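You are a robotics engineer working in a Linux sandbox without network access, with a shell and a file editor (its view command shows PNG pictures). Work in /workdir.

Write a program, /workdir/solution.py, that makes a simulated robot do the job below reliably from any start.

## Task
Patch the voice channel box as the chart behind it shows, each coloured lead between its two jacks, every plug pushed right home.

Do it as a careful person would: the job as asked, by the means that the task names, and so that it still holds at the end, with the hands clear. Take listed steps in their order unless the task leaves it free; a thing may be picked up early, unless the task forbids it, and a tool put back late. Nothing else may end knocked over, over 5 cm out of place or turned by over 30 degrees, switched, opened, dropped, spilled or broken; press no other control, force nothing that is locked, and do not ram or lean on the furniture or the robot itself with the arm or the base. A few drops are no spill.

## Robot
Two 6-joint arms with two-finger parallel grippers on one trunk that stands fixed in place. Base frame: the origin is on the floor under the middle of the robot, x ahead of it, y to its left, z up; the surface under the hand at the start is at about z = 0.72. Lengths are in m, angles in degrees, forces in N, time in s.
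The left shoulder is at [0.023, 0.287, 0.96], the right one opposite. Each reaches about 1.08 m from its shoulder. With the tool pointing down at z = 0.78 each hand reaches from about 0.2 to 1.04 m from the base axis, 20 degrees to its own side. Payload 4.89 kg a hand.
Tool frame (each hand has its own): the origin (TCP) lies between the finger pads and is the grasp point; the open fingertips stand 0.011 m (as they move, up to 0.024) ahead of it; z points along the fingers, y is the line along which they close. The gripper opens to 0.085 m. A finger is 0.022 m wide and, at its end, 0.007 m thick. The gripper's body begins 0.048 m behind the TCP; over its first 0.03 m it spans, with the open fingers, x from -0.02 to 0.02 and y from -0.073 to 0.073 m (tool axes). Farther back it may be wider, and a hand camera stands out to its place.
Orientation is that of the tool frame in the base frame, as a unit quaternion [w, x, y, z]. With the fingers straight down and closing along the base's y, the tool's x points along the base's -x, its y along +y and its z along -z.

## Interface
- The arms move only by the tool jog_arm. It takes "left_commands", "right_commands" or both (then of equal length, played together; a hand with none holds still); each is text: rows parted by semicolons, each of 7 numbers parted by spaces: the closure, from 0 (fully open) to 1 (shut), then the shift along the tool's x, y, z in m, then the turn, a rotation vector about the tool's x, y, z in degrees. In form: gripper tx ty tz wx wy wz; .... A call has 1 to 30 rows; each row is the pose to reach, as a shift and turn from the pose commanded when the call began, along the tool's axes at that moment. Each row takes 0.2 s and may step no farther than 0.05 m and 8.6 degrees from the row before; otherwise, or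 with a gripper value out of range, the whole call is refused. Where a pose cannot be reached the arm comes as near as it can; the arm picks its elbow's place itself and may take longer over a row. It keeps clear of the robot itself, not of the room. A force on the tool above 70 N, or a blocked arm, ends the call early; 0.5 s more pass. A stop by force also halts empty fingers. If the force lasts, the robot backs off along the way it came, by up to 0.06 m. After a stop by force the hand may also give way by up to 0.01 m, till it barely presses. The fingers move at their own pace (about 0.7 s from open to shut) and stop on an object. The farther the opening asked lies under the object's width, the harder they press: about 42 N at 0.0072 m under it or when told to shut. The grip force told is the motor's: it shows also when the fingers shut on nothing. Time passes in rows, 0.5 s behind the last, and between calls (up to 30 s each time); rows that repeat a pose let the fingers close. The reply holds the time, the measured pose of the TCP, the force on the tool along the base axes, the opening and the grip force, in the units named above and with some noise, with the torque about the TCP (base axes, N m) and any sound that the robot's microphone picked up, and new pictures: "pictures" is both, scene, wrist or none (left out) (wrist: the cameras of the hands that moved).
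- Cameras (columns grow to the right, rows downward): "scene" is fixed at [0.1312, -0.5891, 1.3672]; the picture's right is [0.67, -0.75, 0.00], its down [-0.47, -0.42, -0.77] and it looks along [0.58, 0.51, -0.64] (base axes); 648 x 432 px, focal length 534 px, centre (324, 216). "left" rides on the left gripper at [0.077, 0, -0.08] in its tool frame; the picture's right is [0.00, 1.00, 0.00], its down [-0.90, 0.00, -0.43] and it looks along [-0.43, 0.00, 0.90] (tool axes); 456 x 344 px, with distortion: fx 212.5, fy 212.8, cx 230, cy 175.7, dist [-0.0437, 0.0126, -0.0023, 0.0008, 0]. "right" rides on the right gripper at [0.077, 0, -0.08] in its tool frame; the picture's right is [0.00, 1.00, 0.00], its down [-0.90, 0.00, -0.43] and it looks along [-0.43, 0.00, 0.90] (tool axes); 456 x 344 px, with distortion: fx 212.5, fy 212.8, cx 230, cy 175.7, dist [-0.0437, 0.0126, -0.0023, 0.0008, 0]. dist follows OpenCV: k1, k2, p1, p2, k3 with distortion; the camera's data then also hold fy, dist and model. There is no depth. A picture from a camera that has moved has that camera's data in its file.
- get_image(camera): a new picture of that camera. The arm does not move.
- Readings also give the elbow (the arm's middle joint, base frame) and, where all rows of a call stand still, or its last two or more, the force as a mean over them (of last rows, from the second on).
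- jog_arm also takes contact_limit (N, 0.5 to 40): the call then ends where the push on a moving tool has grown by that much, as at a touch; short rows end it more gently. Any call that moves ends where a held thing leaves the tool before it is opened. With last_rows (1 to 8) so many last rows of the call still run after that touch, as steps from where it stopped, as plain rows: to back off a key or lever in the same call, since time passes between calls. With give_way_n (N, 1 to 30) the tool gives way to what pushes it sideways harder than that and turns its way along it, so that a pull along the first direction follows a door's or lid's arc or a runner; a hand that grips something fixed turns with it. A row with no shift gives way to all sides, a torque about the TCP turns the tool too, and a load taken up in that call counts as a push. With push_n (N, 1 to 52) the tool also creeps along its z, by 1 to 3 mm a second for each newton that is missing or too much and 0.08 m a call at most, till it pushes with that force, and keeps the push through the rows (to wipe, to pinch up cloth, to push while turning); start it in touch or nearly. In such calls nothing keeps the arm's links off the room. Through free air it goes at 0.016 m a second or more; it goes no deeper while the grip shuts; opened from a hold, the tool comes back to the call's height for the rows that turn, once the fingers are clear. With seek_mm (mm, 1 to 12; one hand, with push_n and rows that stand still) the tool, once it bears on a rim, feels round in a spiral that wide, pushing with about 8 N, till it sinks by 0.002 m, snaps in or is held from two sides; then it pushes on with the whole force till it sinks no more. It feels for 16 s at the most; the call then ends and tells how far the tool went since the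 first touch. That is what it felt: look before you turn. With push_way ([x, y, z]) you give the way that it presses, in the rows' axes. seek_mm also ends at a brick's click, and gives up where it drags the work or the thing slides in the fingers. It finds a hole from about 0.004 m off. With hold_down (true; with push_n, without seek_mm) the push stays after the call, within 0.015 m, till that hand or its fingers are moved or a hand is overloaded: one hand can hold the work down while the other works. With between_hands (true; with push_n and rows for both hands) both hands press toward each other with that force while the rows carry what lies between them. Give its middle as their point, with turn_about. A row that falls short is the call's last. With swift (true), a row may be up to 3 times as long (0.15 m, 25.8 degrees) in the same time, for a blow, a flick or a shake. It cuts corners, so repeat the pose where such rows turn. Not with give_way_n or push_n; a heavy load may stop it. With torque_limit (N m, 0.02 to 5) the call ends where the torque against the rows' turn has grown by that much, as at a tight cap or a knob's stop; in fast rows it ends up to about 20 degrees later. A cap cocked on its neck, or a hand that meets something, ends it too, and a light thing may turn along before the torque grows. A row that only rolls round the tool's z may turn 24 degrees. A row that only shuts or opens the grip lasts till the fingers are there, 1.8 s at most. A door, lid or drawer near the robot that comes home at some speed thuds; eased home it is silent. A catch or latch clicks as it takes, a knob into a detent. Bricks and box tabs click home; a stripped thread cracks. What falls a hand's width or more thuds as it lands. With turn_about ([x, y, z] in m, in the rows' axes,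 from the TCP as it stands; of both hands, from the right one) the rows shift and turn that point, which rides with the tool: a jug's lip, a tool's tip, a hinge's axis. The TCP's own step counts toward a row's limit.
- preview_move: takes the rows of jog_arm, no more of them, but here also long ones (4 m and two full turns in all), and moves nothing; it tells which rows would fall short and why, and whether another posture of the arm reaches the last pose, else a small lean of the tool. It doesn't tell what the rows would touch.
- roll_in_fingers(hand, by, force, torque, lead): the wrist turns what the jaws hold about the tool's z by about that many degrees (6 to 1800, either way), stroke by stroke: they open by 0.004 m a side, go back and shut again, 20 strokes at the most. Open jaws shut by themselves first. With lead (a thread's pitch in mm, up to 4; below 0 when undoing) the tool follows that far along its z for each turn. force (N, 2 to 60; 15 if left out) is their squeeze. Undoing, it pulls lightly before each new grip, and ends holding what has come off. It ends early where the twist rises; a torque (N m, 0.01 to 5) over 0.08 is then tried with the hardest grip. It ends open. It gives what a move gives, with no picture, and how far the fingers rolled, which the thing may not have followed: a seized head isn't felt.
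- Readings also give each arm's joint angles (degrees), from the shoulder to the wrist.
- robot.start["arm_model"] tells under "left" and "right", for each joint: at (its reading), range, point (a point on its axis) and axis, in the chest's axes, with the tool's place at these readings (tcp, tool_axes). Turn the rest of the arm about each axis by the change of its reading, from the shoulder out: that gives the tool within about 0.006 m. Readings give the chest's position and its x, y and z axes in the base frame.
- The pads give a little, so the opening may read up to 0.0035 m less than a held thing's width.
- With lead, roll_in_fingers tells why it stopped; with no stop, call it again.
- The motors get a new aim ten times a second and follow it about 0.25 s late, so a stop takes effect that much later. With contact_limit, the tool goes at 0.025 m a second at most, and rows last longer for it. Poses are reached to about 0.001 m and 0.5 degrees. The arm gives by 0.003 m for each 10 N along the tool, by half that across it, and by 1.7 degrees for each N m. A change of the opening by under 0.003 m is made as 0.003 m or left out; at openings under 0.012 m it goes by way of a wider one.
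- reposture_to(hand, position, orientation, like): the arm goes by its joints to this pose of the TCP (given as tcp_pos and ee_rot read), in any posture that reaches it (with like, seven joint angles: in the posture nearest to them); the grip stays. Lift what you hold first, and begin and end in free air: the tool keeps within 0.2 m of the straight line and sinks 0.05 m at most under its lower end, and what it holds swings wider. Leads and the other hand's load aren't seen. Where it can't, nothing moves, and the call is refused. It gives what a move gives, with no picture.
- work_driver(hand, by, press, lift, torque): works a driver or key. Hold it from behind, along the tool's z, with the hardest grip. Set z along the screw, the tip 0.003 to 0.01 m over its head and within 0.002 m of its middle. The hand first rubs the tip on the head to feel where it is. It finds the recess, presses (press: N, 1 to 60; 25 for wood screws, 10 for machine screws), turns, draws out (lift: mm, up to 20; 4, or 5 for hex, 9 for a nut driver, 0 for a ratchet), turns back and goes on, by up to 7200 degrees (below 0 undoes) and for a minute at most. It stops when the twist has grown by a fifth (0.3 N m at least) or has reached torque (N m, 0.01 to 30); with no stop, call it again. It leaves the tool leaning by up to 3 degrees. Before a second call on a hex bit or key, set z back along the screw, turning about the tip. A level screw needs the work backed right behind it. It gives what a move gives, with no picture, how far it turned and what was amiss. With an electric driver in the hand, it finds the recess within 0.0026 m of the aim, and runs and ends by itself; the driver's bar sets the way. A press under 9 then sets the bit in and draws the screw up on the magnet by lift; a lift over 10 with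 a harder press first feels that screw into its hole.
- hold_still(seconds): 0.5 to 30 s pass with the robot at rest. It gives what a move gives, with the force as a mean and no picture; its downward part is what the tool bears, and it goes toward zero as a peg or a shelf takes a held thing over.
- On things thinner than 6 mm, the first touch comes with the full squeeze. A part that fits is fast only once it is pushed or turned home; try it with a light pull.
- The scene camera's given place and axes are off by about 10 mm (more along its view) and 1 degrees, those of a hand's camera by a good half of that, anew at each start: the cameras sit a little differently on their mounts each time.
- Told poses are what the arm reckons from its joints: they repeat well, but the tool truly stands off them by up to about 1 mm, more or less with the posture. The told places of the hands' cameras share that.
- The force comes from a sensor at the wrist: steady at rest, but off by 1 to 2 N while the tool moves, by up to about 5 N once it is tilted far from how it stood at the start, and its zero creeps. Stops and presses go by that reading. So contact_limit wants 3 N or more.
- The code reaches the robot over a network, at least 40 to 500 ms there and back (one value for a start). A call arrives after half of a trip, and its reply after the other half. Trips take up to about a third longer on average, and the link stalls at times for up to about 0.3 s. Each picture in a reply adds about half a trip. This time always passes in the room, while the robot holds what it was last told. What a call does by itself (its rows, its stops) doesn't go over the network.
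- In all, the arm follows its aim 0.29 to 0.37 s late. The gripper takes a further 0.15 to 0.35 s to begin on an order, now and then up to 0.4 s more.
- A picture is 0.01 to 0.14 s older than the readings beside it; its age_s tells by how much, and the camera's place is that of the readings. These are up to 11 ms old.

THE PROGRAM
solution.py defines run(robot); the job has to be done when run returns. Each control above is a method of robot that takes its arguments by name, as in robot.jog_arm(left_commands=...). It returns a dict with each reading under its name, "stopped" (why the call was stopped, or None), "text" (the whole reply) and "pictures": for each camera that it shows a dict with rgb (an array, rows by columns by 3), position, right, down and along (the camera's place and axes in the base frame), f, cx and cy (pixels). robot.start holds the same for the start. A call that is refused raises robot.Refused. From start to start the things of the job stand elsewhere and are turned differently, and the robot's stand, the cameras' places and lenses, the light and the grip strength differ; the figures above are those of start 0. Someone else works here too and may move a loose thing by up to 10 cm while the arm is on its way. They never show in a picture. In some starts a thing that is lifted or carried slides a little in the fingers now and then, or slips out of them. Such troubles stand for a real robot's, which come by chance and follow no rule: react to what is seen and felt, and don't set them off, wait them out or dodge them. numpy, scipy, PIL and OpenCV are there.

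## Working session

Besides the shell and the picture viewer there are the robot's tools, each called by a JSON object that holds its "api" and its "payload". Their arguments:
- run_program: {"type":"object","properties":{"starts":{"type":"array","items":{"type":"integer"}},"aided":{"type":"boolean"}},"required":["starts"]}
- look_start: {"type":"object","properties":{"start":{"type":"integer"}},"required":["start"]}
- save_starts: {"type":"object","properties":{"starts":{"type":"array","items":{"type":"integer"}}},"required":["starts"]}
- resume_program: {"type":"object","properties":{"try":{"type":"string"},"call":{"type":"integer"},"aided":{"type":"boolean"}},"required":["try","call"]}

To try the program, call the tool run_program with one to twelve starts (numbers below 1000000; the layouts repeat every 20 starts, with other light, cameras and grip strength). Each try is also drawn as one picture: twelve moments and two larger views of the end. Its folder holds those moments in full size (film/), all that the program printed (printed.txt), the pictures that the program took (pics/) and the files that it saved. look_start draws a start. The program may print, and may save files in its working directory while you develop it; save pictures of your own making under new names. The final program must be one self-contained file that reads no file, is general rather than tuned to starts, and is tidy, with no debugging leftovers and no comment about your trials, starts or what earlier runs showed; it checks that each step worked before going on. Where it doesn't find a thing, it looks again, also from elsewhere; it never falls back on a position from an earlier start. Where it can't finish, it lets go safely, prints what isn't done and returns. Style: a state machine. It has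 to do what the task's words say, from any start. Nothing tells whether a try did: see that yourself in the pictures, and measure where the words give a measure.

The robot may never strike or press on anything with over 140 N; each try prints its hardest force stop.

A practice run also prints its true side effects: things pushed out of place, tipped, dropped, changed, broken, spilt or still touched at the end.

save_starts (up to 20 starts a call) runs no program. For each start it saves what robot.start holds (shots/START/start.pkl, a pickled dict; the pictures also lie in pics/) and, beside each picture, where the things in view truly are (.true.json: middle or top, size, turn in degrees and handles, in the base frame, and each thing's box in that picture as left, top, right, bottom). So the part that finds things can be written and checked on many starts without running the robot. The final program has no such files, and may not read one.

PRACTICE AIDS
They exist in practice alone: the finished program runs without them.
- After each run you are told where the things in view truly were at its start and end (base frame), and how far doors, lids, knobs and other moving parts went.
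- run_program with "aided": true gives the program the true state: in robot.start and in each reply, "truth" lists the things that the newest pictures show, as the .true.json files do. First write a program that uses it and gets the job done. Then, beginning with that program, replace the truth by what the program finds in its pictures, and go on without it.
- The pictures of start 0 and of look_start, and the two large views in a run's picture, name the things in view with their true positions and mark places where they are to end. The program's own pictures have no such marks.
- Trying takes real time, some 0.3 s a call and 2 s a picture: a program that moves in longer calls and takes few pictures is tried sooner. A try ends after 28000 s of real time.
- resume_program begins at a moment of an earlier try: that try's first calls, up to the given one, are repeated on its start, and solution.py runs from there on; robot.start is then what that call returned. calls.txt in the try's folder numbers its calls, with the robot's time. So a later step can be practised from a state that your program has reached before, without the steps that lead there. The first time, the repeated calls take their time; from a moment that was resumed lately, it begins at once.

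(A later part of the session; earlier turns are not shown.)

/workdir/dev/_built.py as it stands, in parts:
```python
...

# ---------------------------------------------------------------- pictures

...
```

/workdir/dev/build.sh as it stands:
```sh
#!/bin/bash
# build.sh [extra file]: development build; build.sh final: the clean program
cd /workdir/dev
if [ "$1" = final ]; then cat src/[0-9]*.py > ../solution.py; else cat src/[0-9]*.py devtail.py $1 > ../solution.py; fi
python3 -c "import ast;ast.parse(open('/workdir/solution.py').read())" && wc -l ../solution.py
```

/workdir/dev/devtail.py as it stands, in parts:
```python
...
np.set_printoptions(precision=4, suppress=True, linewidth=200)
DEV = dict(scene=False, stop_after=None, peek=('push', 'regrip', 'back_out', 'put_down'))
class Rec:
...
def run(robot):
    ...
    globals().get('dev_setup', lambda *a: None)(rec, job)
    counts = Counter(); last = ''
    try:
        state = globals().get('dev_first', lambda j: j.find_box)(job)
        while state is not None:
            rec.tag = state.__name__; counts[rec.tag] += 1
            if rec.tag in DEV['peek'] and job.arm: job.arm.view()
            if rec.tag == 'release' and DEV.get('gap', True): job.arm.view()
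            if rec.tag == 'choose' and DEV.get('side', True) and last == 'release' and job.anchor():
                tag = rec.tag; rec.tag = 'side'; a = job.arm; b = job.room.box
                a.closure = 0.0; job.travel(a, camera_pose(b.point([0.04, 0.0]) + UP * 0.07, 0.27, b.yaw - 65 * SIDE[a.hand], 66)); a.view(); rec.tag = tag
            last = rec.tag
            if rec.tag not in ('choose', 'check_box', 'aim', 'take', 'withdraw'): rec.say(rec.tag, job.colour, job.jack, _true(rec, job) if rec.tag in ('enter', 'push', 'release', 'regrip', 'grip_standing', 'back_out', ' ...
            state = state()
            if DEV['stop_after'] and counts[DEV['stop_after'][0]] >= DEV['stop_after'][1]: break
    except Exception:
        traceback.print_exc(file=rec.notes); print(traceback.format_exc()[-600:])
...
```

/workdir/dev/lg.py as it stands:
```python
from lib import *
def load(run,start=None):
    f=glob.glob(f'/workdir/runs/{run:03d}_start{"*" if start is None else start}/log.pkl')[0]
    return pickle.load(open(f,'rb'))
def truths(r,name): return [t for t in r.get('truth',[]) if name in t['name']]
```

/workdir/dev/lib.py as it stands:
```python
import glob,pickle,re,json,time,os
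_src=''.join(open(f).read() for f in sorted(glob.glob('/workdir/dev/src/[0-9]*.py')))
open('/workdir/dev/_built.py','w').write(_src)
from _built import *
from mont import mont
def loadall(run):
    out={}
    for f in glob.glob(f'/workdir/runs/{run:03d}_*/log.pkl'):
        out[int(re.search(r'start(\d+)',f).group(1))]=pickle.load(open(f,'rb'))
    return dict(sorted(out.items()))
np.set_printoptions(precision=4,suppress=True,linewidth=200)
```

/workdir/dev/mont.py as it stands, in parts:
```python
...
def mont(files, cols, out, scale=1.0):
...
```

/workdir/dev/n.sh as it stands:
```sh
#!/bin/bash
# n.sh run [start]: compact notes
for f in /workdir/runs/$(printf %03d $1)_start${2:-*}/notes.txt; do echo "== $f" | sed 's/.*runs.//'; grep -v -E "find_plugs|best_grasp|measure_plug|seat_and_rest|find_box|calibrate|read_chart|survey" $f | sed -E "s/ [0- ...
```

```bash
cd /workdir/dev && ./n.sh 32; ./n.sh 33; ./n.sh 34
```

```text
032_start2/notes.txt
[1] enter white I3 true 2.2 0.4 42.2 tilt 5 pitch 50
[4] push white I3 true 1.2 0.2 26.2 tilt 3 pitch 51
[5] ! push right [0.6341, 0.0139, 0.7973] F [1.6, -0.1, 1.6] o136 lim 27 r19 contact
[6] regrip white I3 true 0.2 0.1 9.2 tilt 1 pitch 53
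[8] grip_standing white I3 true 0.2 0.1 9.2 tilt 1 pitch 47
[10] push white I3 true 0.2 0.1 9.2 tilt 1 pitch 47
[11] ! push right [0.6354, 0.014, 0.7996] F [1.2, -1.0, 4.5] o136 lim 27 r10 contact
[12] regrip white I3 true 0.2 0.1 9.2 tilt 1 pitch 48
[14] grip_standing white I3 true 0.2 0.1 9.2 tilt 1 pitch 48
[16] sweep white I3 
[30] enter white I3 true -0.8 -0.1 35.2 tilt 6 pitch 46
[32] missed [0.5 0. 0. ] true -0.8 -0.1 35.2 tilt 6 pitch 47
[36] push white I3 true 1.2 0.2 26.2 tilt 1 pitch 51
[37] ! push right [0.6351, 0.0137, 0.7968] F [1.6, -1.5, 4.6] o132 lim 27 r19 contact
[38] regrip white I3 true 0.2 0.1 9.2 tilt 1 pitch 53
[40] grip_standing white I3 true 0.2 0.1 9.2 tilt 1 pitch 47
[42] push white I3 true 0.2 0.1 9.2 tilt 1 pitch 47
[43] ! push right [0.6365, 0.0136, 0.7994] F [0.3, -1.0, 4.1] o132 lim 27 r11 contact
[44] regrip white I3 true 0.2 0.1 9.2 tilt 1 pitch 49
[46] grip_standing white I3 true 0.2 0.1 9.2 tilt 1 pitch 48
[48] sweep white I3 
[62] enter white I3 true -0.8 -0.1 39.2 tilt 4 pitch 45
[65] push white I3 true 0.2 0.1 28.2 tilt 1 pitch 46
[66] ! push right [0.6359, 0.0138, 0.8005] F [1.1, -1.7, 6.4] o132 lim 27 r19 contact
[67] regrip white I3 true 0.2 0.1 9.2 tilt 1 pitch 47
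[69] grip_standing white I3 true 0.2 0.1 9.2 tilt 0 pitch 47
[71] push white I3 true 0.2 0.1 9.2 tilt 1 pitch 47
[72] ! push right [0.6367, 0.014, 0.7984] F [2.0, -1.1, 3.5] o132 lim 27 r10 contact
[73] regrip white I3 true 0.1 1.0 9.2 tilt 1 pitch 48
[75] grip_standing white I3 true 0.2 0.1 9.2 tilt 1 pitch 47
[77] sweep white I3 
[91] enter white I3 true -0.8 -0.1 37.2 tilt 2 pitch 46
[94] push white I3 true 0.2 0.1 26.2 tilt 1 pitch 46
[95] ! push right [0.6368, 0.014, 0.8009] F [1.2, -1.1, 6.1] o132 lim 27 r18 contact
[96] regrip white I3 true 0.2 0.1 10.2 tilt 1 pitch 47
[98] grip_standing white I3 true 0.2 0.1 10.2 tilt 1 pitch 45
[100] push white I3 true 0.2 0.1 10.2 tilt 1 pitch 45
[101] ! push right [0.6359, 0.0132, 0.7978] F [1.4, -0.8, 3.4] o132 lim 27 r10 contact
[102] regrip white I3 true 0.2 0.1 9.2 tilt 1 pitch 47
[104] grip_standing white I3 true 0.2 0.1 9.2 tilt 1 pitch 46
[106] sweep white I3 
[120] enter white I3 true 0.2 0.1 40.2 tilt 3 pitch 45
[123] push white I3 true 1.2 0.2 28.2 tilt 1 pitch 46
[126] regrip white I3 true 0.2 0.1 9.2 tilt 1 pitch 46
[128] grip_standing white I3 true 0.2 0.1 9.2 tilt 1 pitch 45
[130] push white I3 true 0.2 0.1 9.2 tilt 1 pitch 45
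[131] ! push right [0.6364, 0.0134, 0.8008] F [-1.3, 0.5, 4.9] o132 lim 27 r10 contact
[132] release white I3 true 0.2 0.1 9.2 tilt 1 pitch 46
033_start3/notes.txt
[1] enter blue I5 true 1.0 -0.7 42.2 tilt 3 pitch 45
[3] missed [ 0.5 0. -0.5] true 1.1 0.3 34.2 tilt 3 pitch 46
[6] missed [ 5. 0. -0.9] true 3.0 -0.9 35.2 tilt 8 pitch 51
[10] push blue I5 true 1.1 0.3 25.2 tilt 0 pitch 42
[11] ! push right [0.6238, -0.1561, 0.8018] F [-0.3, -1.7, 3.8] o133 lim 27 r18 contact
[12] regrip blue I5 true 1.1 0.3 9.2 tilt 1 pitch 44
[14] grip_standing blue I5 true 1.1 0.3 9.2 tilt 1 pitch 47
[16] push blue I5 true 1.1 0.3 9.2 tilt 1 pitch 47
[17] ! push right [0.623, -0.156, 0.7985] F [-1.1, -4.1, 2.8] o133 lim 27 r9 contact
[18] regrip blue I5 true 1.1 0.3 9.2 tilt 0 pitch 48
[20] grip_standing blue I5 true 1.1 0.3 9.2 tilt 1 pitch 48
[22] sweep blue I5 
[36] enter blue I5 true 0.1 0.3 36.2 tilt 3 pitch 46
[38] missed [0.5 0. 1. ] true 1.1 0.3 34.2 tilt 2 pitch 46
[42] push blue I5 true 1.1 0.3 26.2 tilt 1 pitch 49
[43] ! push right [0.623, -0.1559, 0.7958] F [0.2, -3.3, 1.9] o133 lim 27 snap r19 contact
[44] release blue I5 true 1.1 0.3 6.2 tilt 0 pitch 51
034_start5/notes.txt
[1] enter yellow I4 true 0.8 -0.2 44.4 tilt 1 pitch 45
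[4] push yellow I4 true 0.6 0.8 27.4 tilt 0 pitch 46
[5] ! push left [0.6523, -0.0896, 0.7988] F [0.0, -1.3, -2.6] o133 lim 27 r18 contact
[6] regrip yellow I4 true 0.7 0.8 9.4 tilt 1 pitch 47
[8] grip_standing yellow I4 true 0.7 0.8 9.4 tilt 1 pitch 45
[10] push yellow I4 true 0.8 -0.2 9.4 tilt 1 pitch 45
[11] ! push left [0.6514, -0.0896, 0.7993] F [-0.6, -1.4, -3.2] o133 lim 27 r11 contact
[12] regrip yellow I4 true 0.7 0.8 10.4 tilt 1 pitch 47
[14] grip_standing yellow I4 true 0.8 -0.2 10.4 tilt 1 pitch 47
[16] sweep yellow I4 
[30] enter yellow I4 true -0.2 -0.4 39.4 tilt 2 pitch 45
[33] push yellow I4 true 0.8 -0.2 28.4 tilt 1 pitch 46
[36] regrip yellow I4 true 0.8 -0.2 9.4 tilt 1 pitch 46
[38] grip_standing yellow I4 true 0.7 0.8 9.4 tilt 1 pitch 45
[40] push yellow I4 true 0.8 -0.2 9.4 tilt 1 pitch 45
[41] ! push left [0.6517, -0.0898, 0.7996] F [-0.5, -1.6, -2.7] o133 lim 27 r11 contact
[42] regrip yellow I4 true 0.7 0.8 9.4 tilt 1 pitch 47
[44] grip_standing yellow I4 true 0.7 0.8 9.4 tilt 1 pitch 46
[46] sweep yellow I4 
[60] enter yellow I4 true 0.8 -0.2 36.4 tilt 2 pitch 45
[63] push yellow I4 true 0.8 -0.2 26.4 tilt 1 pitch 46
[64] ! push left [0.6525, -0.0899, 0.8004] F [0.8, -2.7, -1.9] o133 lim 27 r18 contact
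[65] regrip yellow I4 true 0.7 0.8 9.4 tilt 1 pitch 47
[67] grip_standing yellow I4 true 0.7 0.8 9.4 tilt 0 pitch 45
[69] push yellow I4 true 0.8 -0.2 9.4 tilt 1 pitch 45
[70] ! push left [0.652, -0.0897, 0.7994] F [-1.3, -2.1, -2.2] o133 lim 27 r11 contact
[71] regrip yellow I4 true 0.7 0.8 10.4 tilt 1 pitch 47
[73] grip_standing yellow I4 true 0.7 0.8 10.4 tilt 1 pitch 46
[75] sweep yellow I4 
[89] enter yellow I4 true 0.8 -0.2 36.4 tilt 1 pitch 45
[92] push yellow I4 true 0.8 -0.2 26.4 tilt 1 pitch 46
[93] ! push left [0.6527, -0.0898, 0.7959] F [-0.3, -1.4, -3.0] o133 lim 27 snap r19 contact
[94] release yellow I4 true 0.7 0.8 6.4 tilt 1 pitch 48
```

```bash
cd /workdir/dev && python3 - <<'E'
from lg import *
ims=[]
for run,s in ((32,2),(33,3),(34,5)):
    st,log=load(run,s); row=[]
    for k,(n,t,h,r) in enumerate(log):
        if 'ctx' in r and t in('enter','sweep','release'):
            i=np.ascontiguousarray(np.clip(np.asarray(r['pictures'][h]['rgb'])[::-1,::-1,::-1][50:270,125:325]*1.3,0,255).astype(np.uint8))
            cv2.putText(i,f'{n} {t}',(3,14),0,0.5,(0,255,255),1); row.append(i)
    ims+=(row+[row[0]*0]*9)[:9]
mont(ims,9,'z.png',1.05)
E
```

```text
(no output)
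```

View /workdir/dev/z.png

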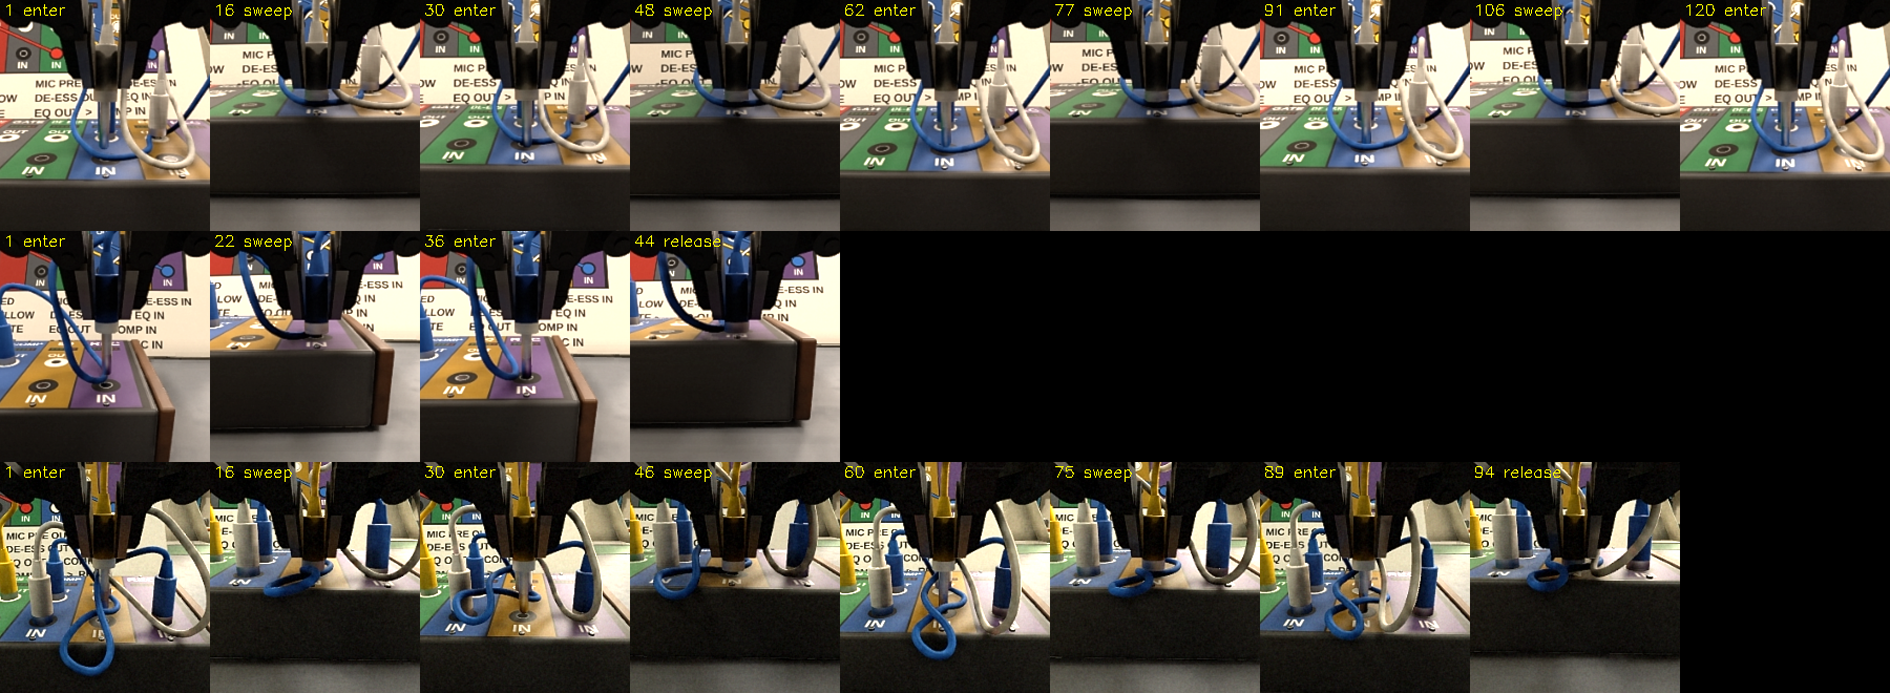

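```bash
cd /workdir/dev && sed -i "s/DEV.get('side', True)/DEV.get('side', False)/; s/peek=('push', 'regrip', 'back_out', 'put_down')/peek=('enter', 'push', 'sweep', 'back_out', 'put_down')/" devtail.py && ./build.sh
```

```text
1527 ../solution.py
```

{"api": "run_program", "payload": {"starts": [0,1,2,3,4,5,6,7], "aided": true}}

```text
start 0: the program ran to its end; ended at 1304 s after 533 calls; force stops 0; side effects: none; picture: runs/035_start0/film.png
truly, at the start (base frame, m): red jumper lead middle [0.598, 0.035, 0.723]; red jumper plug middle [0.481, 0.042, 0.727], turned -120.0 degrees; red jumper plug middle [0.498, 0.073, 0.727], turned -120.0 degrees; yellow jumper lead middle [0.602, -0.305, 0.723]; yellow jumper plug middle [0.491, -0.329, 0.727], turned -62.0 degrees; yellow jumper plug middle [0.508, -0.36, 0.727], turned -62.0 degrees; white jumper lead middle [0.772, 0.152, 0.723]; white jumper plug middle [0.657, 0.134, 0.727], turned -90.0 degrees; white jumper plug middle [0.657, 0.17, 0.727], turned -90.0 degrees; blue jumper lead middle [0.717, -0.383, 0.723]; blue jumper plug middle [0.605, -0.35, 0.727], turned -98.0 degrees; blue jumper plug middle [0.6, -0.386, 0.727], turned -98.0 degrees; low diffuser block middle [0.585, 0.275, 0.747], turned -87.0 degrees; low diffuser block middle [0.66, 0.275, 0.747], turned -88.0 degrees; tall diffuser block middle [0.735, 0.275, 0.772], turned -94.0 degrees; medium diffuser block middle [0.66, 0.35, 0.76], turned -87.0 degrees
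truly, at the end (base frame, m): red jumper lead middle [0.634, -0.026, 0.797]; red jumper plug middle [0.676, -0.033, 0.772], turned -78.0 degrees; red jumper plug middle [0.616, -0.103, 0.772], turned -124.0 degrees; yellow jumper lead middle [0.61, -0.163, 0.8]; yellow jumper plug middle [0.598, -0.183, 0.772], turned 76.0 degrees; yellow jumper plug middle [0.657, -0.113, 0.772], turned -114.0 degrees; white jumper lead middle [0.616, -0.195, 0.805]; white jumper plug middle [0.638, -0.193, 0.772], turned -138.0 degrees; white jumper plug middle [0.607, -0.143, 0.772], turned 31.0 degrees; blue jumper lead middle [0.658, -0.217, 0.805]; blue jumper plug middle [0.588, -0.223, 0.772], turned 76.0 degrees; blue jumper plug middle [0.648, -0.153, 0.772], turned -142.0 degrees; hinge post middle [0.451, -0.627, 0.741], turned -90.0 degrees; china door knob middle [0.37, -0.7, 0.733], turned -90.0 degrees; frame thumb nut middle [0.37, -0.765, 0.727], turned -90.0 degrees; door plinth middle [0.495, -0.795, 0.74], turned -90.0 degrees
proud home 8 t 1304 locate 11 stage 3 regrip 2

start 1: the program ran to its end; ended at 1526 s after 651 calls; force stops 0; side effects: none; picture: runs/035_start1/film.png
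truly, at the start (base frame, m): red jumper lead middle [0.692, 0.177, 0.723]; red jumper plug middle [0.574, 0.188, 0.727], turned -115.0 degrees; red jumper plug middle [0.59, 0.221, 0.727], turned -115.0 degrees; yellow jumper lead middle [0.668, -0.225, 0.723]; yellow jumper plug middle [0.561, -0.178, 0.727], turned -105.0 degrees; yellow jumper plug middle [0.552, -0.213, 0.727], turned -105.0 degrees; white jumper lead middle [0.875, 0.243, 0.723]; white jumper plug middle [0.769, 0.29, 0.727], turned -123.0 degrees; white jumper plug middle [0.789, 0.32, 0.727], turned -123.0 degrees; blue jumper lead middle [0.633, -0.118, 0.723]; blue jumper plug middle [0.527, -0.074, 0.727], turned -80.0 degrees; blue jumper plug middle [0.533, -0.109, 0.727], turned -80.0 degrees; low diffuser block middle [0.635, 0.425, 0.747], turned -87.0 degrees; low diffuser block middle [0.71, 0.425, 0.747], turned -88.0 degrees; tall diffuser block middle [0.785, 0.425, 0.772], turned -94.0 degrees; medium diffuser block middle [0.71, 0.5, 0.76], turned -87.0 degrees
truly, at the end (base frame, m): red jumper lead middle [0.682, 0.109, 0.801]; red jumper plug middle [0.712, 0.113, 0.772], turned -77.0 degrees; red jumper plug middle [0.682, 0.026, 0.772], turned -127.0 degrees; yellow jumper lead middle [0.724, -0.035, 0.814]; yellow jumper plug middle [0.693, -0.055, 0.772], turned 115.0 degrees; yellow jumper plug middle [0.724, 0.032, 0.772], turned -127.0 degrees; white jumper lead middle [0.705, -0.074, 0.792]; white jumper plug middle [0.735, -0.05, 0.772], turned -107.0 degrees; white jumper plug middle [0.688, -0.015, 0.772], turned 52.0 degrees; blue jumper lead middle [0.697, -0.044, 0.79]; blue jumper plug middle [0.729, -0.009, 0.775], turned -46.0 degrees; blue jumper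 plug middle [0.699, -0.096, 0.772], turned 167.0 degrees; china door knob middle [0.42, -0.55, 0.733], turned -90.0 degrees; frame thumb nut middle [0.42, -0.615, 0.727], turned -90.0 degrees; hinge post middle [0.501, -0.477, 0.741], turned -90.0 degrees; door plinth middle [0.545, -0.645, 0.74], turned -90.0 degrees
proud b[3, 0] home 8 t 1526 locate 13 put_down 1 stage 3

start 2: the program ran to its end; ended at 1551 s after 594 calls; force stops 0; side effects: none; picture: runs/035_start2/film.png
truly, at the start (base frame, m): red jumper lead middle [0.769, 0.211, 0.723]; red jumper plug middle [0.661, 0.216, 0.727], turned -124.0 degrees; red jumper plug middle [0.681, 0.245, 0.727], turned -124.0 degrees; yellow jumper lead middle [0.806, -0.269, 0.723]; yellow jumper plug middle [0.693, -0.294, 0.727], turned -68.0 degrees; yellow jumper plug middle [0.706, -0.328, 0.727], turned -68.0 degrees; white jumper lead middle [0.721, 0.297, 0.723]; white jumper plug middle [0.604, 0.304, 0.727], turned -102.0 degrees; white jumper plug middle [0.612, 0.339, 0.727], turned -102.0 degrees; blue jumper lead middle [0.564, -0.143, 0.723]; blue jumper plug middle [0.486, -0.056, 0.727], turned -129.0 degrees; blue jumper plug middle [0.464, -0.084, 0.727], turned -129.0 degrees; tall diffuser block middle [0.735, 0.425, 0.772], turned -94.0 degrees; low diffuser block middle [0.66, 0.425, 0.747], turned -88.0 degrees; low diffuser block middle [0.585, 0.425, 0.747], turned -87.0 degrees; medium diffuser block middle [0.66, 0.5, 0.76], turned -87.0 degrees
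truly, at the end (base frame, m): red jumper lead middle [0.692, 0.14, 0.829]; red jumper plug middle [0.662, 0.051, 0.772], turned 36.0 degrees; red jumper plug middle [0.717, 0.125, 0.772], turned -71.0 degrees; yellow jumper lead middle [0.713, 0.009, 0.836]; yellow jumper plug middle [0.649, -0.03, 0.772], turned -6.0 degrees; yellow jumper plug middle [0.704, 0.044, 0.772], turned -144.0 degrees; white jumper lead middle [0.67, -0.049, 0.8]; white jumper plug middle [0.691, -0.037, 0.772], turned -115.0 degrees; white jumper plug middle [0.656, 0.01, 0.772], turned 79.0 degrees; blue jumper lead middle [0.685, -0.02, 0.805]; blue jumper plug middle [0.643, -0.071, 0.772], turned 109.0 degrees; blue jumper plug middle [0.698, 0.004, 0.772], turned -57.0 degrees; china door knob middle [0.37, -0.55, 0.733], turned -90.0 degrees; frame thumb nut middle [0.37, -0.615, 0.727], turned -90.0 degrees; hinge post middle [0.451, -0.477, 0.741], turned -90.0 degrees; door plinth middle [0.495, -0.645, 0.74], turned -90.0 degrees
proud home 8 t 1551 locate 12 regrip 2 sweep 1 stage 4

start 3: the program ran to its end; ended at 1800 s after 685 calls; force stops 0; side effects: none; picture: runs/035_start3/film.png
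truly, at the start (base frame, m): red jumper lead middle [0.689, 0.175, 0.723]; red jumper plug middle [0.573, 0.16, 0.727], turned -91.0 degrees; red jumper plug middle [0.574, 0.196, 0.727], turned -91.0 degrees; yellow jumper lead middle [0.766, -0.402, 0.723]; yellow jumper plug middle [0.668, -0.339, 0.727], turned -113.0 degrees; yellow jumper plug middle [0.654, -0.372, 0.727], turned -113.0 degrees; white jumper lead middle [0.779, 0.306, 0.723]; white jumper plug middle [0.665, 0.281, 0.727], turned -87.0 degrees; white jumper plug middle [0.663, 0.317, 0.727], turned -87.0 degrees; blue jumper lead middle [0.633, -0.199, 0.723]; blue jumper plug middle [0.52, -0.206, 0.727], turned -50.0 degrees; blue jumper plug middle [0.543, -0.233, 0.727], turned -50.0 degrees; low diffuser block middle [0.585, 0.375, 0.747], turned -87.0 degrees; voice channel box middle [0.674, -0.048, 0.743], turned -85.0 degrees; low diffuser block middle [0.66, 0.375, 0.747], turned -88.0 degrees; tall diffuser block middle [0.735, 0.375, 0.772], turned -94.0 degrees
truly, at the end (base frame, m): red jumper lead middle [0.654, 0.111, 0.774]; red jumper plug middle [0.537, 0.062, 0.727], turned -65.0 degrees; red jumper plug middle [0.667, 0.054, 0.772], turned -80.0 degrees; yellow jumper lead middle [0.681, -0.078, 0.807]; yellow jumper plug middle [0.64, -0.113, 0.772], turned 110.0 degrees; yellow jumper plug middle [0.674, -0.028, 0.772], turned -130.0 degrees; white jumper lead middle [0.657, -0.126, 0.8]; white jumper plug middle [0.682, -0.109, 0.772], turned -100.0 degrees; white jumper plug middle [0.636, -0.072, 0.772], turned 94.0 degrees; blue jumper lead middle [0.683, -0.114, 0.793]; blue jumper plug middle [0.644, -0.154, 0.772], turned 140.0 degrees; blue jumper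 plug middle [0.678, -0.069, 0.772], turned -43.0 degrees; china door knob middle [0.37, -0.6, 0.733], turned -90.0 degrees; hinge post middle [0.451, -0.527, 0.741], turned -90.0 degrees; frame thumb nut middle [0.37, -0.665, 0.727], turned -90.0 degrees; door plinth middle [0.495, -0.695, 0.74], turned -90.0 degrees
proud r[-45, 0] home 7 t 1800 locate 16 stage 9

start 4: the program ran to its end; ended at 1509 s after 571 calls; force stops 0; side effects: none; picture: runs/035_start4/film.png
truly, at the start (base frame, m): red jumper lead middle [0.61, 0.143, 0.723]; red jumper plug middle [0.52, 0.071, 0.727], turned -59.0 degrees; red jumper plug middle [0.501, 0.1, 0.727], turned -63.0 degrees; yellow jumper lead middle [0.839, -0.29, 0.723]; yellow jumper plug middle [0.723, -0.283, 0.727], turned -85.0 degrees; yellow jumper plug middle [0.727, -0.318, 0.727], turned -85.0 degrees; white jumper lead middle [0.634, 0.233, 0.734]; white jumper plug middle [0.532, 0.183, 0.727], turned 139.0 degrees; white jumper plug middle [0.519, 0.217, 0.727], turned -73.0 degrees; blue jumper lead middle [0.596, -0.162, 0.723]; blue jumper plug middle [0.513, -0.082, 0.727], turned -102.0 degrees; blue jumper plug middle [0.506, -0.118, 0.727], turned -102.0 degrees; low diffuser block middle [0.585, 0.375, 0.747], turned -87.0 degrees; low diffuser block middle [0.66, 0.375, 0.747], turned -88.0 degrees; tall diffuser block middle [0.735, 0.375, 0.772], turned -94.0 degrees; bell dome middle [0.63, -0.535, 0.729], turned -90.0 degrees
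truly, at the end (base frame, m): red jumper lead middle [0.646, 0.038, 0.799]; red jumper plug middle [0.619, -0.007, 0.772], turned 38.0 degrees; red jumper plug middle [0.671, 0.069, 0.772], turned -82.0 degrees; yellow jumper lead middle [0.651, -0.041, 0.815]; yellow jumper plug middle [0.609, -0.089, 0.772], turned 126.0 degrees; yellow jumper plug middle [0.661, -0.012, 0.772], turned -143.0 degrees; white jumper lead middle [0.656, -0.061, 0.801]; white jumper plug middle [0.651, -0.094, 0.772], turned 158.0 degrees; white jumper plug middle [0.614, -0.048, 0.772], turned -98.0 degrees; blue jumper lead middle [0.666, -0.106, 0.796]; blue jumper plug middle [0.656, -0.053, 0.772], turned -52.0 degrees; blue jumper plug middle [0.604, -0.129, 0.772], turned 82.0 degrees; china door knob middle [0.37, -0.6, 0.733], turned -90.0 degrees; hinge post middle [0.451, -0.527, 0.741], turned -90.0 degrees; frame thumb nut middle [0.37, -0.665, 0.727], turned -90.0 degrees; door plinth middle [0.495, -0.695, 0.74], turned -90.0 degrees
proud home 8 t 1509 locate 11 put_down 1 measure_box 1 regrip 4 sweep 2 stage 2

start 5: the program ran to its end; ended at 1614 s after 576 calls; force stops 0; side effects: none; picture: runs/035_start5/film.png
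truly, at the start (base frame, m): red jumper lead middle [0.661, 0.218, 0.723]; red jumper plug middle [0.572, 0.155, 0.727], turned -51.0 degrees; red jumper plug middle [0.549, 0.183, 0.727], turned -51.0 degrees; yellow jumper lead middle [0.814, -0.395, 0.723]; yellow jumper plug middle [0.702, -0.365, 0.727], turned -96.0 degrees; yellow jumper plug middle [0.698, -0.401, 0.727], turned -96.0 degrees; white jumper lead middle [0.812, 0.297, 0.723]; white jumper plug middle [0.704, 0.256, 0.727], turned -78.0 degrees; white jumper plug middle [0.696, 0.291, 0.727], turned -78.0 degrees; blue jumper lead middle [0.624, -0.158, 0.724]; blue jumper plug middle [0.537, -0.101, 0.727], turned -75.0 degrees; blue jumper plug middle [0.546, -0.135, 0.727], turned -75.0 degrees; tall diffuser block middle [0.785, 0.375, 0.772], turned -94.0 degrees; low diffuser block middle [0.71, 0.375, 0.747], turned -88.0 degrees; low diffuser block middle [0.635, 0.375, 0.747], turned -87.0 degrees; medium diffuser block middle [0.71, 0.45, 0.76], turned -87.0 degrees
truly, at the end (base frame, m): red jumper lead middle [0.708, 0.039, 0.797]; red jumper plug middle [0.683, -0.011, 0.772], turned 53.0 degrees; red jumper plug middle [0.737, 0.064, 0.772], turned -86.0 degrees; yellow jumper lead middle [0.713, -0.065, 0.807]; yellow jumper plug middle [0.672, -0.092, 0.772], turned 125.0 degrees; yellow jumper plug middle [0.725, -0.017, 0.772], turned -144.0 degrees; white jumper lead middle [0.677, -0.123, 0.837]; white jumper plug middle [0.714, -0.098, 0.772], turned -113.0 degrees; white jumper plug middle [0.678, -0.052, 0.772], turned 129.0 degrees; blue jumper lead middle [0.726, -0.141, 0.802]; blue jumper plug middle [0.719, -0.057, 0.772], turned -59.0 degrees; blue jumper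 plug middle [0.666, -0.133, 0.772], turned -143.0 degrees; china door knob middle [0.42, -0.6, 0.733], turned -90.0 degrees; hinge post middle [0.501, -0.527, 0.741], turned -90.0 degrees; frame thumb nut middle [0.42, -0.665, 0.727], turned -90.0 degrees; door plinth middle [0.545, -0.695, 0.74], turned -90.0 degrees
proud home 8 t 1614 locate 12 stage 4

start 6: the program ran to its end; ended at 1585 s after 661 calls; force stops 0; side effects: none; picture: runs/035_start6/film.png
truly, at the start (base frame, m): red jumper lead middle [0.6, 0.111, 0.725]; red jumper plug middle [0.505, 0.044, 0.727], turned -63.0 degrees; red jumper plug middle [0.489, 0.076, 0.727], turned -67.0 degrees; yellow jumper lead middle [0.713, -0.315, 0.723]; yellow jumper plug middle [0.607, -0.363, 0.727], turned -57.0 degrees; yellow jumper plug middle [0.626, -0.393, 0.727], turned -57.0 degrees; white jumper lead middle [0.651, 0.17, 0.726]; white jumper plug middle [0.539, 0.147, 0.727], turned -90.0 degrees; white jumper plug middle [0.535, 0.184, 0.727], turned -88.0 degrees; blue jumper lead middle [0.599, -0.183, 0.78]; blue jumper plug middle [0.525, -0.148, 0.727], turned -102.0 degrees; blue jumper plug middle [0.518, -0.183, 0.727], turned -102.0 degrees; low diffuser block middle [0.535, 0.325, 0.747], turned -87.0 degrees; tall diffuser block middle [0.685, 0.325, 0.772], turned -94.0 degrees; low diffuser block middle [0.61, 0.325, 0.747], turned -88.0 degrees; voice channel box middle [0.686, -0.097, 0.743], turned -99.0 degrees
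truly, at the end (base frame, m): red jumper lead middle [0.675, -0.02, 0.799]; red jumper plug middle [0.65, -0.07, 0.772], turned -7.0 degrees; red jumper plug middle [0.705, 0.004, 0.772], turned -74.0 degrees; yellow jumper lead middle [0.677, -0.096, 0.808]; yellow jumper plug middle [0.692, -0.077, 0.772], turned -145.0 degrees; yellow jumper plug middle [0.637, -0.151, 0.772], turned 81.0 degrees; white jumper lead middle [0.688, -0.126, 0.815]; white jumper plug middle [0.643, -0.111, 0.772], turned 81.0 degrees; white jumper plug middle [0.678, -0.158, 0.772], turned -115.0 degrees; blue jumper lead middle [0.681, -0.148, 0.794]; blue jumper plug middle [0.685, -0.118, 0.772], turned 129.0 degrees; blue jumper plug middle [0.63, -0.192, 0.772], turned -12.0 degrees; hinge post middle [0.401, -0.577, 0.741], turned -90.0 degrees; china door knob middle [0.32, -0.65, 0.733], turned -90.0 degrees; locking pin middle [0.575, -0.66, 0.745], turned -90.0 degrees; door plinth middle [0.445, -0.745, 0.74], turned -90.0 degrees
proud home 8 t 1585 locate 13 put_down 1 stage 4

start 7: the program ran to its end; ended at 1320 s after 505 calls; force stops 0; side effects: none; picture: runs/035_start7/film.png
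truly, at the start (base frame, m): red jumper lead middle [0.662, 0.051, 0.725]; red jumper plug middle [0.556, 0.019, 0.727], turned -111.0 degrees; red jumper plug middle [0.569, 0.052, 0.727], turned -111.0 degrees; yellow jumper lead middle [0.863, -0.422, 0.723]; yellow jumper plug middle [0.75, -0.394, 0.727], turned -95.0 degrees; yellow jumper plug middle [0.747, -0.43, 0.727], turned -95.0 degrees; white jumper lead middle [0.654, 0.105, 0.723]; white jumper plug middle [0.54, 0.135, 0.727], turned -125.0 degrees; white jumper plug middle [0.56, 0.165, 0.727], turned -125.0 degrees; blue jumper lead middle [0.741, -0.266, 0.723]; blue jumper plug middle [0.628, -0.301, 0.727], turned -56.0 degrees; blue jumper plug middle [0.648, -0.33, 0.727], turned -56.0 degrees; low diffuser block middle [0.635, 0.325, 0.747], turned -87.0 degrees; low diffuser block middle [0.71, 0.325, 0.747], turned -88.0 degrees; tall diffuser block middle [0.785, 0.325, 0.772], turned -94.0 degrees; short diffuser block middle [0.635, 0.4, 0.735], turned -94.0 degrees
truly, at the end (base frame, m): red jumper lead middle [0.719, 0.021, 0.798]; red jumper plug middle [0.767, 0.018, 0.772], turned -85.0 degrees; red jumper plug middle [0.711, -0.055, 0.771], turned -100.0 degrees; yellow jumper lead middle [0.737, -0.108, 0.825]; yellow jumper plug middle [0.698, -0.136, 0.772], turned 127.0 degrees; yellow jumper plug middle [0.753, -0.062, 0.772], turned -145.0 degrees; white jumper lead middle [0.739, -0.112, 0.805]; white jumper plug middle [0.704, -0.096, 0.772], turned 80.0 degrees; white jumper plug middle [0.739, -0.143, 0.772], turned -115.0 degrees; blue jumper lead middle [0.763, -0.172, 0.819]; blue jumper plug middle [0.691, -0.177, 0.772], turned 80.0 degrees; blue jumper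 plug middle [0.746, -0.103, 0.772], turned -104.0 degrees; china door knob middle [0.42, -0.65, 0.733], turned -90.0 degrees; hinge post middle [0.501, -0.577, 0.741], turned -90.0 degrees; frame thumb nut middle [0.42, -0.715, 0.727], turned -90.0 degrees; door plinth middle [0.545, -0.745, 0.74], turned -90.0 degrees
proud r[0, -1] home 8 t 1320 locate 10 stage 2
```

```bash
cd /workdir/dev; ./n.sh 35 1 | grep -v -E "line_up|carry|let_go" | head -60; echo; grep -E "best_grasp|seat_and|stage|locate|!" ../runs/035_start3/notes.txt | cut -c1-200 | tail -32
```

```text
035_start1/notes.txt
[33] locate blue O3 
[66] enter blue O3 true -0.9 -0.1 109.2 tilt 0 pitch 55
[69] push blue O3 true -0.9 -0.1 25.2 tilt 1 pitch 56
[70] ! push right [0.7151, -0.0238, 0.7924] F [0.2, 0.2, 23.5] o133 lim 27 snap 
[72] release blue O3 true 0.5 -0.2 8.2 tilt 1 pitch 56
[79] locate blue I5 
[104] put_down blue I5 
[109] locate blue I5 
[119] tight route locate -0.008
[133] tight route locate -0.009
[137] tight route locate -0.009
[149] tight route locate -0.008
[161] tight route locate -0.008
[181] tight route locate -0.008
[193] locate blue I5 
[203] tight route locate -0.006
[207] tight route locate -0.006
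[230] stage blue I5 
[239] locate blue I5 
[268] enter blue I5 true 42.1 81.3 9.2 tilt 0 pitch 45
[271] push blue I5 true -0.4 -0.7 26.2 tilt 2 pitch 45
[272] ! push right [0.6797, -0.0984, 0.7909] F [-0.7, -0.3, 15.8] o144 lim 27 snap 
[274] release blue I5 true 0.6 -0.8 6.2 tilt 0 pitch 45
[281] locate white O4 
[302] stage white O4 
[318] locate white O4 
[354] enter white O4 true 2.0 -0.6 108.2 tilt 3 pitch 45
[357] push white O4 true 2.0 -0.6 25.2 tilt 2 pitch 46
[358] ! push right [0.7148, -0.0427, 0.7945] F [-5.7, -2.3, 21.2] o133 lim 27 snap 
[360] release white O4 true 0.8 0.1 6.2 tilt 1 pitch 45
[367] locate white I3 
[390] stage white I3 
[399] locate white I3 
[428] enter white I3 true 42.6 -41.5 6.2 tilt 0 pitch 45
[430] missed [0.5 0. 0.5] true 2.0 -0.2 35.2 tilt 1 pitch 46
[433] missed [3.5 0. 0.3] true 2.2 0.8 35.2 tilt 5 pitch 49
[436] missed [7.5 0. 1.2] true 3.2 0.6 35.2 tilt 10 pitch 54
[439] missed [10. 0. 1.8] true 4.2 0.5 35.2 tilt 13 pitch 57
[443] push white I3 true 2.0 -0.2 26.2 tilt 2 pitch 40
[444] ! push right [0.668, -0.0167, 0.7951] F [-8.0, -2.6, 20.4] o133 lim 27 snap 
[446] release white I3 true 1.1 -0.1 6.2 tilt 1 pitch 40
[453] locate yellow O2 
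[492] enter yellow O2 true 0.9 -1.0 110.2 tilt 1 pitch 45
[495] push yellow O2 true 0.3 -0.2 25.2 tilt 0 pitch 46
[496] ! push right [0.708, 0.044, 0.7932] F [-5.2, -3.9, 21.1] o133 lim 27 snap 
[498] release yellow O2 true 1.1 0.4 6.2 tilt 0 pitch 46
[506] locate yellow I4 
[534] enter yellow I4 true 43.2 81.4 6.2 tilt 0 pitch 45
[537] push yellow I4 true 0.3 -0.4 26.2 tilt 1 pitch 46
[538] ! push left [0.6732, -0.0582, 0.7942] F [-7.0, 4.5, 27.3] o144 lim 27 snap 
[540] release yellow I4 true 0.3 -0.4 6.2 tilt 1 pitch 46
[547] locate red O0 
[555] tight route locate -0.009
[588] enter red O0 true 0.6 0.3 110.2 tilt 1 pitch 55
[591] push red O0 true 0.3 -0.7 26.2 tilt 0 pitch 56
[592] ! push left [0.6919, 0.1083, 0.7926] F [-2.9, 3.5, 2.8] o133 lim 27 snap r19 contact
[593] release red O0 true 0.3 -0.7 5.2 tilt 0 pitch 58
[600] locate red I2 
[631] enter red I2 true 42.7 81.2 5.2 tilt 0 pitch 55

[289 768s]     best_grasp (0.456,-0.124,0.726 b179 e0 s0.94) -> right (0.456,-0.124,0.726 b179 e0 s0.94) pitch -45 yaw -1 direct True merit 1.80
[320 848s]   ! push right [0.6165, -0.0737, 0.797] F [-1.3, -2.8, 1.8] open 0.0133 lim 27 snap stopped in row 19 (right hand): contact
[328 869s] locate yellow ('OUT', 2) 
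[336 882s]     best_grasp (0.668,-0.377,0.726 b157 e0 s0.95) (0.682,-0.345,0.726 b156 e0 s0.95) -> right (0.682,-0.345,0.726 b156 e0 s0.95) pitch 0 yaw -24 direct False merit 0.79
[349 912s] stage yellow ('OUT', 2) 
[364 970s] locate yellow ('OUT', 2) 
[372 982s]     best_grasp (0.478,-0.196,0.726 b-136 e0 s0.94) -> right (0.478,-0.196,0.726 b-136 e0 s0.94) pitch -45 yaw 44 direct True merit 1.76
[387 1016s]     seat_and_rest turn -45 rest (0.474,-0.139,0.726 b-151 e0 s0.00) rel 69
[403 1078s]   ! push right [0.6596, -0.0149, 0.7971] F [1.4, -3.3, 0.3] open 0.0133 lim 27 snap stopped in row 19 (right hand): contact
[412 1102s] locate yellow ('IN', 4) 
[420 1114s]     best_grasp (0.521,-0.070,0.733 b-146 e-15 s0.94) -> right (0.521,-0.070,0.733 b-146 e-15 s0.94) pitch -30 yaw 34 direct True merit 1.75
[443 1177s]   ! push right [0.6213, -0.115, 0.7966] F [-0.3, -1.7, 1.3] open 0.0144 lim 27 snap stopped in row 19 (right hand): contact
[451 1203s] locate red ('OUT', 0) 
[463 1224s]     best_grasp (0.590,0.195,0.726 b179 e0 s0.92) (0.589,0.159,0.726 b179 e0 s0.92) -> left (0.590,0.195,0.726 b179 e0 s0.92) pitch 0 yaw -1 direct False merit 0.79
[476 1252s] stage red ('OUT', 0) 
[491 1310s] locate red ('OUT', 0) 
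[499 1321s]     best_grasp (0.450,0.135,0.726 b136 e0 s0.95) (0.435,0.037,0.726 b-160 e0 s0.93) -> left (0.435,0.037,0.726 b-160 e0 s0.93) pitch -45 yaw 20 direct True merit 1.79
[514 1356s]     seat_and_rest turn 5 rest (0.556,0.255,0.726 b119 e0 s0.00) rel -71
[539 1439s]   ! push left [0.6486, 0.0501, 0.7984] F [-0.7, 0.4, 2.9] open 0.0133 lim 27 snap stopped in row 19 (left hand): contact
[547 1459s] locate red ('IN', 2) 
[557 1477s]     best_grasp (0.611,0.160,0.726 b140 e0 s0.92) -> left (0.611,0.160,0.726 b140 e0 s0.92) pitch 0 yaw -40 direct False merit 0.79
[572 1510s] stage red ('IN', 2) 
[582 1548s] locate red ('IN', 2) 
[590 1561s]     tight route locate -0.006
[594 1569s]     best_grasp (0.559,0.071,0.726 b-159 e0 s0.91) -> left (0.559,0.071,0.726 b-159 e0 s0.91) pitch 15 yaw 21 direct False merit 0.44
[607 1598s] stage red ('IN', 2) 
[617 1632s] locate red ('IN', 2) 
[629 1653s]     best_grasp (0.553,0.069,0.726 b-156 e0 s0.92) -> left (0.553,0.069,0.726 b-156 e0 s0.92) pitch 15 yaw 24 direct False merit 0.58
[642 1682s] stage red ('IN', 2) 
[652 1716s] locate red ('IN', 2) 
[664 1737s]     best_grasp (0.554,0.071,0.726 b-160 e0 s0.92) -> left (0.554,0.071,0.726 b-160 e0 s0.92) pitch 15 yaw 20 direct False merit 0.58
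[677 1766s] stage red ('IN', 2) 
```

```bash
cd /workdir/dev && python3 - <<'E'
from lg import *
st,log=load(35,1); prev=None
for n,t,h,r in log:
    if 'ctx' in r:
        T=[x for x in truths(r,'blue jumper plug') if np.hypot(x['centre'][0]-0.729,x['centre'][1]+0.009)<0.01]
        if T and T[0]['centre'][2]!=prev: prev=T[0]['centre'][2]; print(n,t,r['ctx']['colour'],r['ctx']['jack'],T[0]['centre'],T[0]['tilt'])
    if r.get('heard'): print('   ',n,t,r['heard'])
E
grep -h "find_box line_up" ../runs/035_start*/notes.txt | awk '{printf "%s ", $NF}'; echo;  grep -h "find_box check_box" ../runs/035_start*/notes.txt | awk '{printf "%s ", $NF}'
```

```text
66 enter blue ('OUT', 3) [0.728, -0.009, 0.875] 0
69 push blue ('OUT', 3) [0.728, -0.009, 0.791] 1
    70 push snap
72 release blue ('OUT', 3) [0.729, -0.008, 0.774] 1
79 check_box blue ('IN', 5) [0.729, -0.008, 0.775] 1
    272 push snap
    358 push snap
    444 push snap
    496 push snap
    538 push snap
    592 push snap
    644 push snap
1.5 1.7 0.5 1.7 1.9 1.5 2.1 1.5 1.8 1.2 0.3 1.0 0.4 0.5 1.2 0.2 1.1 0.9 0.8 0.6 1.3 1.3 1.5 1.3 2.3 2.2 1.2 1.7 1.7 2.2 0.7 1.3 1.6 0.6 1.5 1.6 0.6 0.6 0.4 1.7 2.3 2.4 2.2 2.1 0.8 1.7 1.4 1.5 0.8 1.4 1.0 1.3 1.1 0.4 1.0 0.9 1.2 0.9 0.8 1.2 1.1 1.0 0.4 
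1.2 1.1 1.2 0.3 1.3 1.3 1.2 1.3 1.5 0.2 0.8 0.5 0.3 0.6 0.3 0.5 0.8 0.3 0.6 0.5 0.7 0.6 1.1 0.7 0.3 0.7 0.6 0.5 0.6 0.9 0.6 0.7 0.7 0.6 0.7 0.3 1.3 0.5 1.9 0.5 1.5 1.2 1.8 2.1 2.0 1.4 0.7 0.5 0.5 0.6 0.3 0.4 1.0 69.4 0.8 1.0 1.1 0.9 0.7 1.0 0.5 0.6 0.8 1.8 0.8 0.8 1.8 1.8 1.8 0.7 1.8 0.9 0.9 0.9 0.9 1.5 1.2 1.6 1.4 0.3 0.9 0.9 1.5 1.9 0.4 0.3 0.7 0.5 0.8 0.7 0.7 0.5 1.4 0.9 0.4 0.9 0.5 0.7 
```

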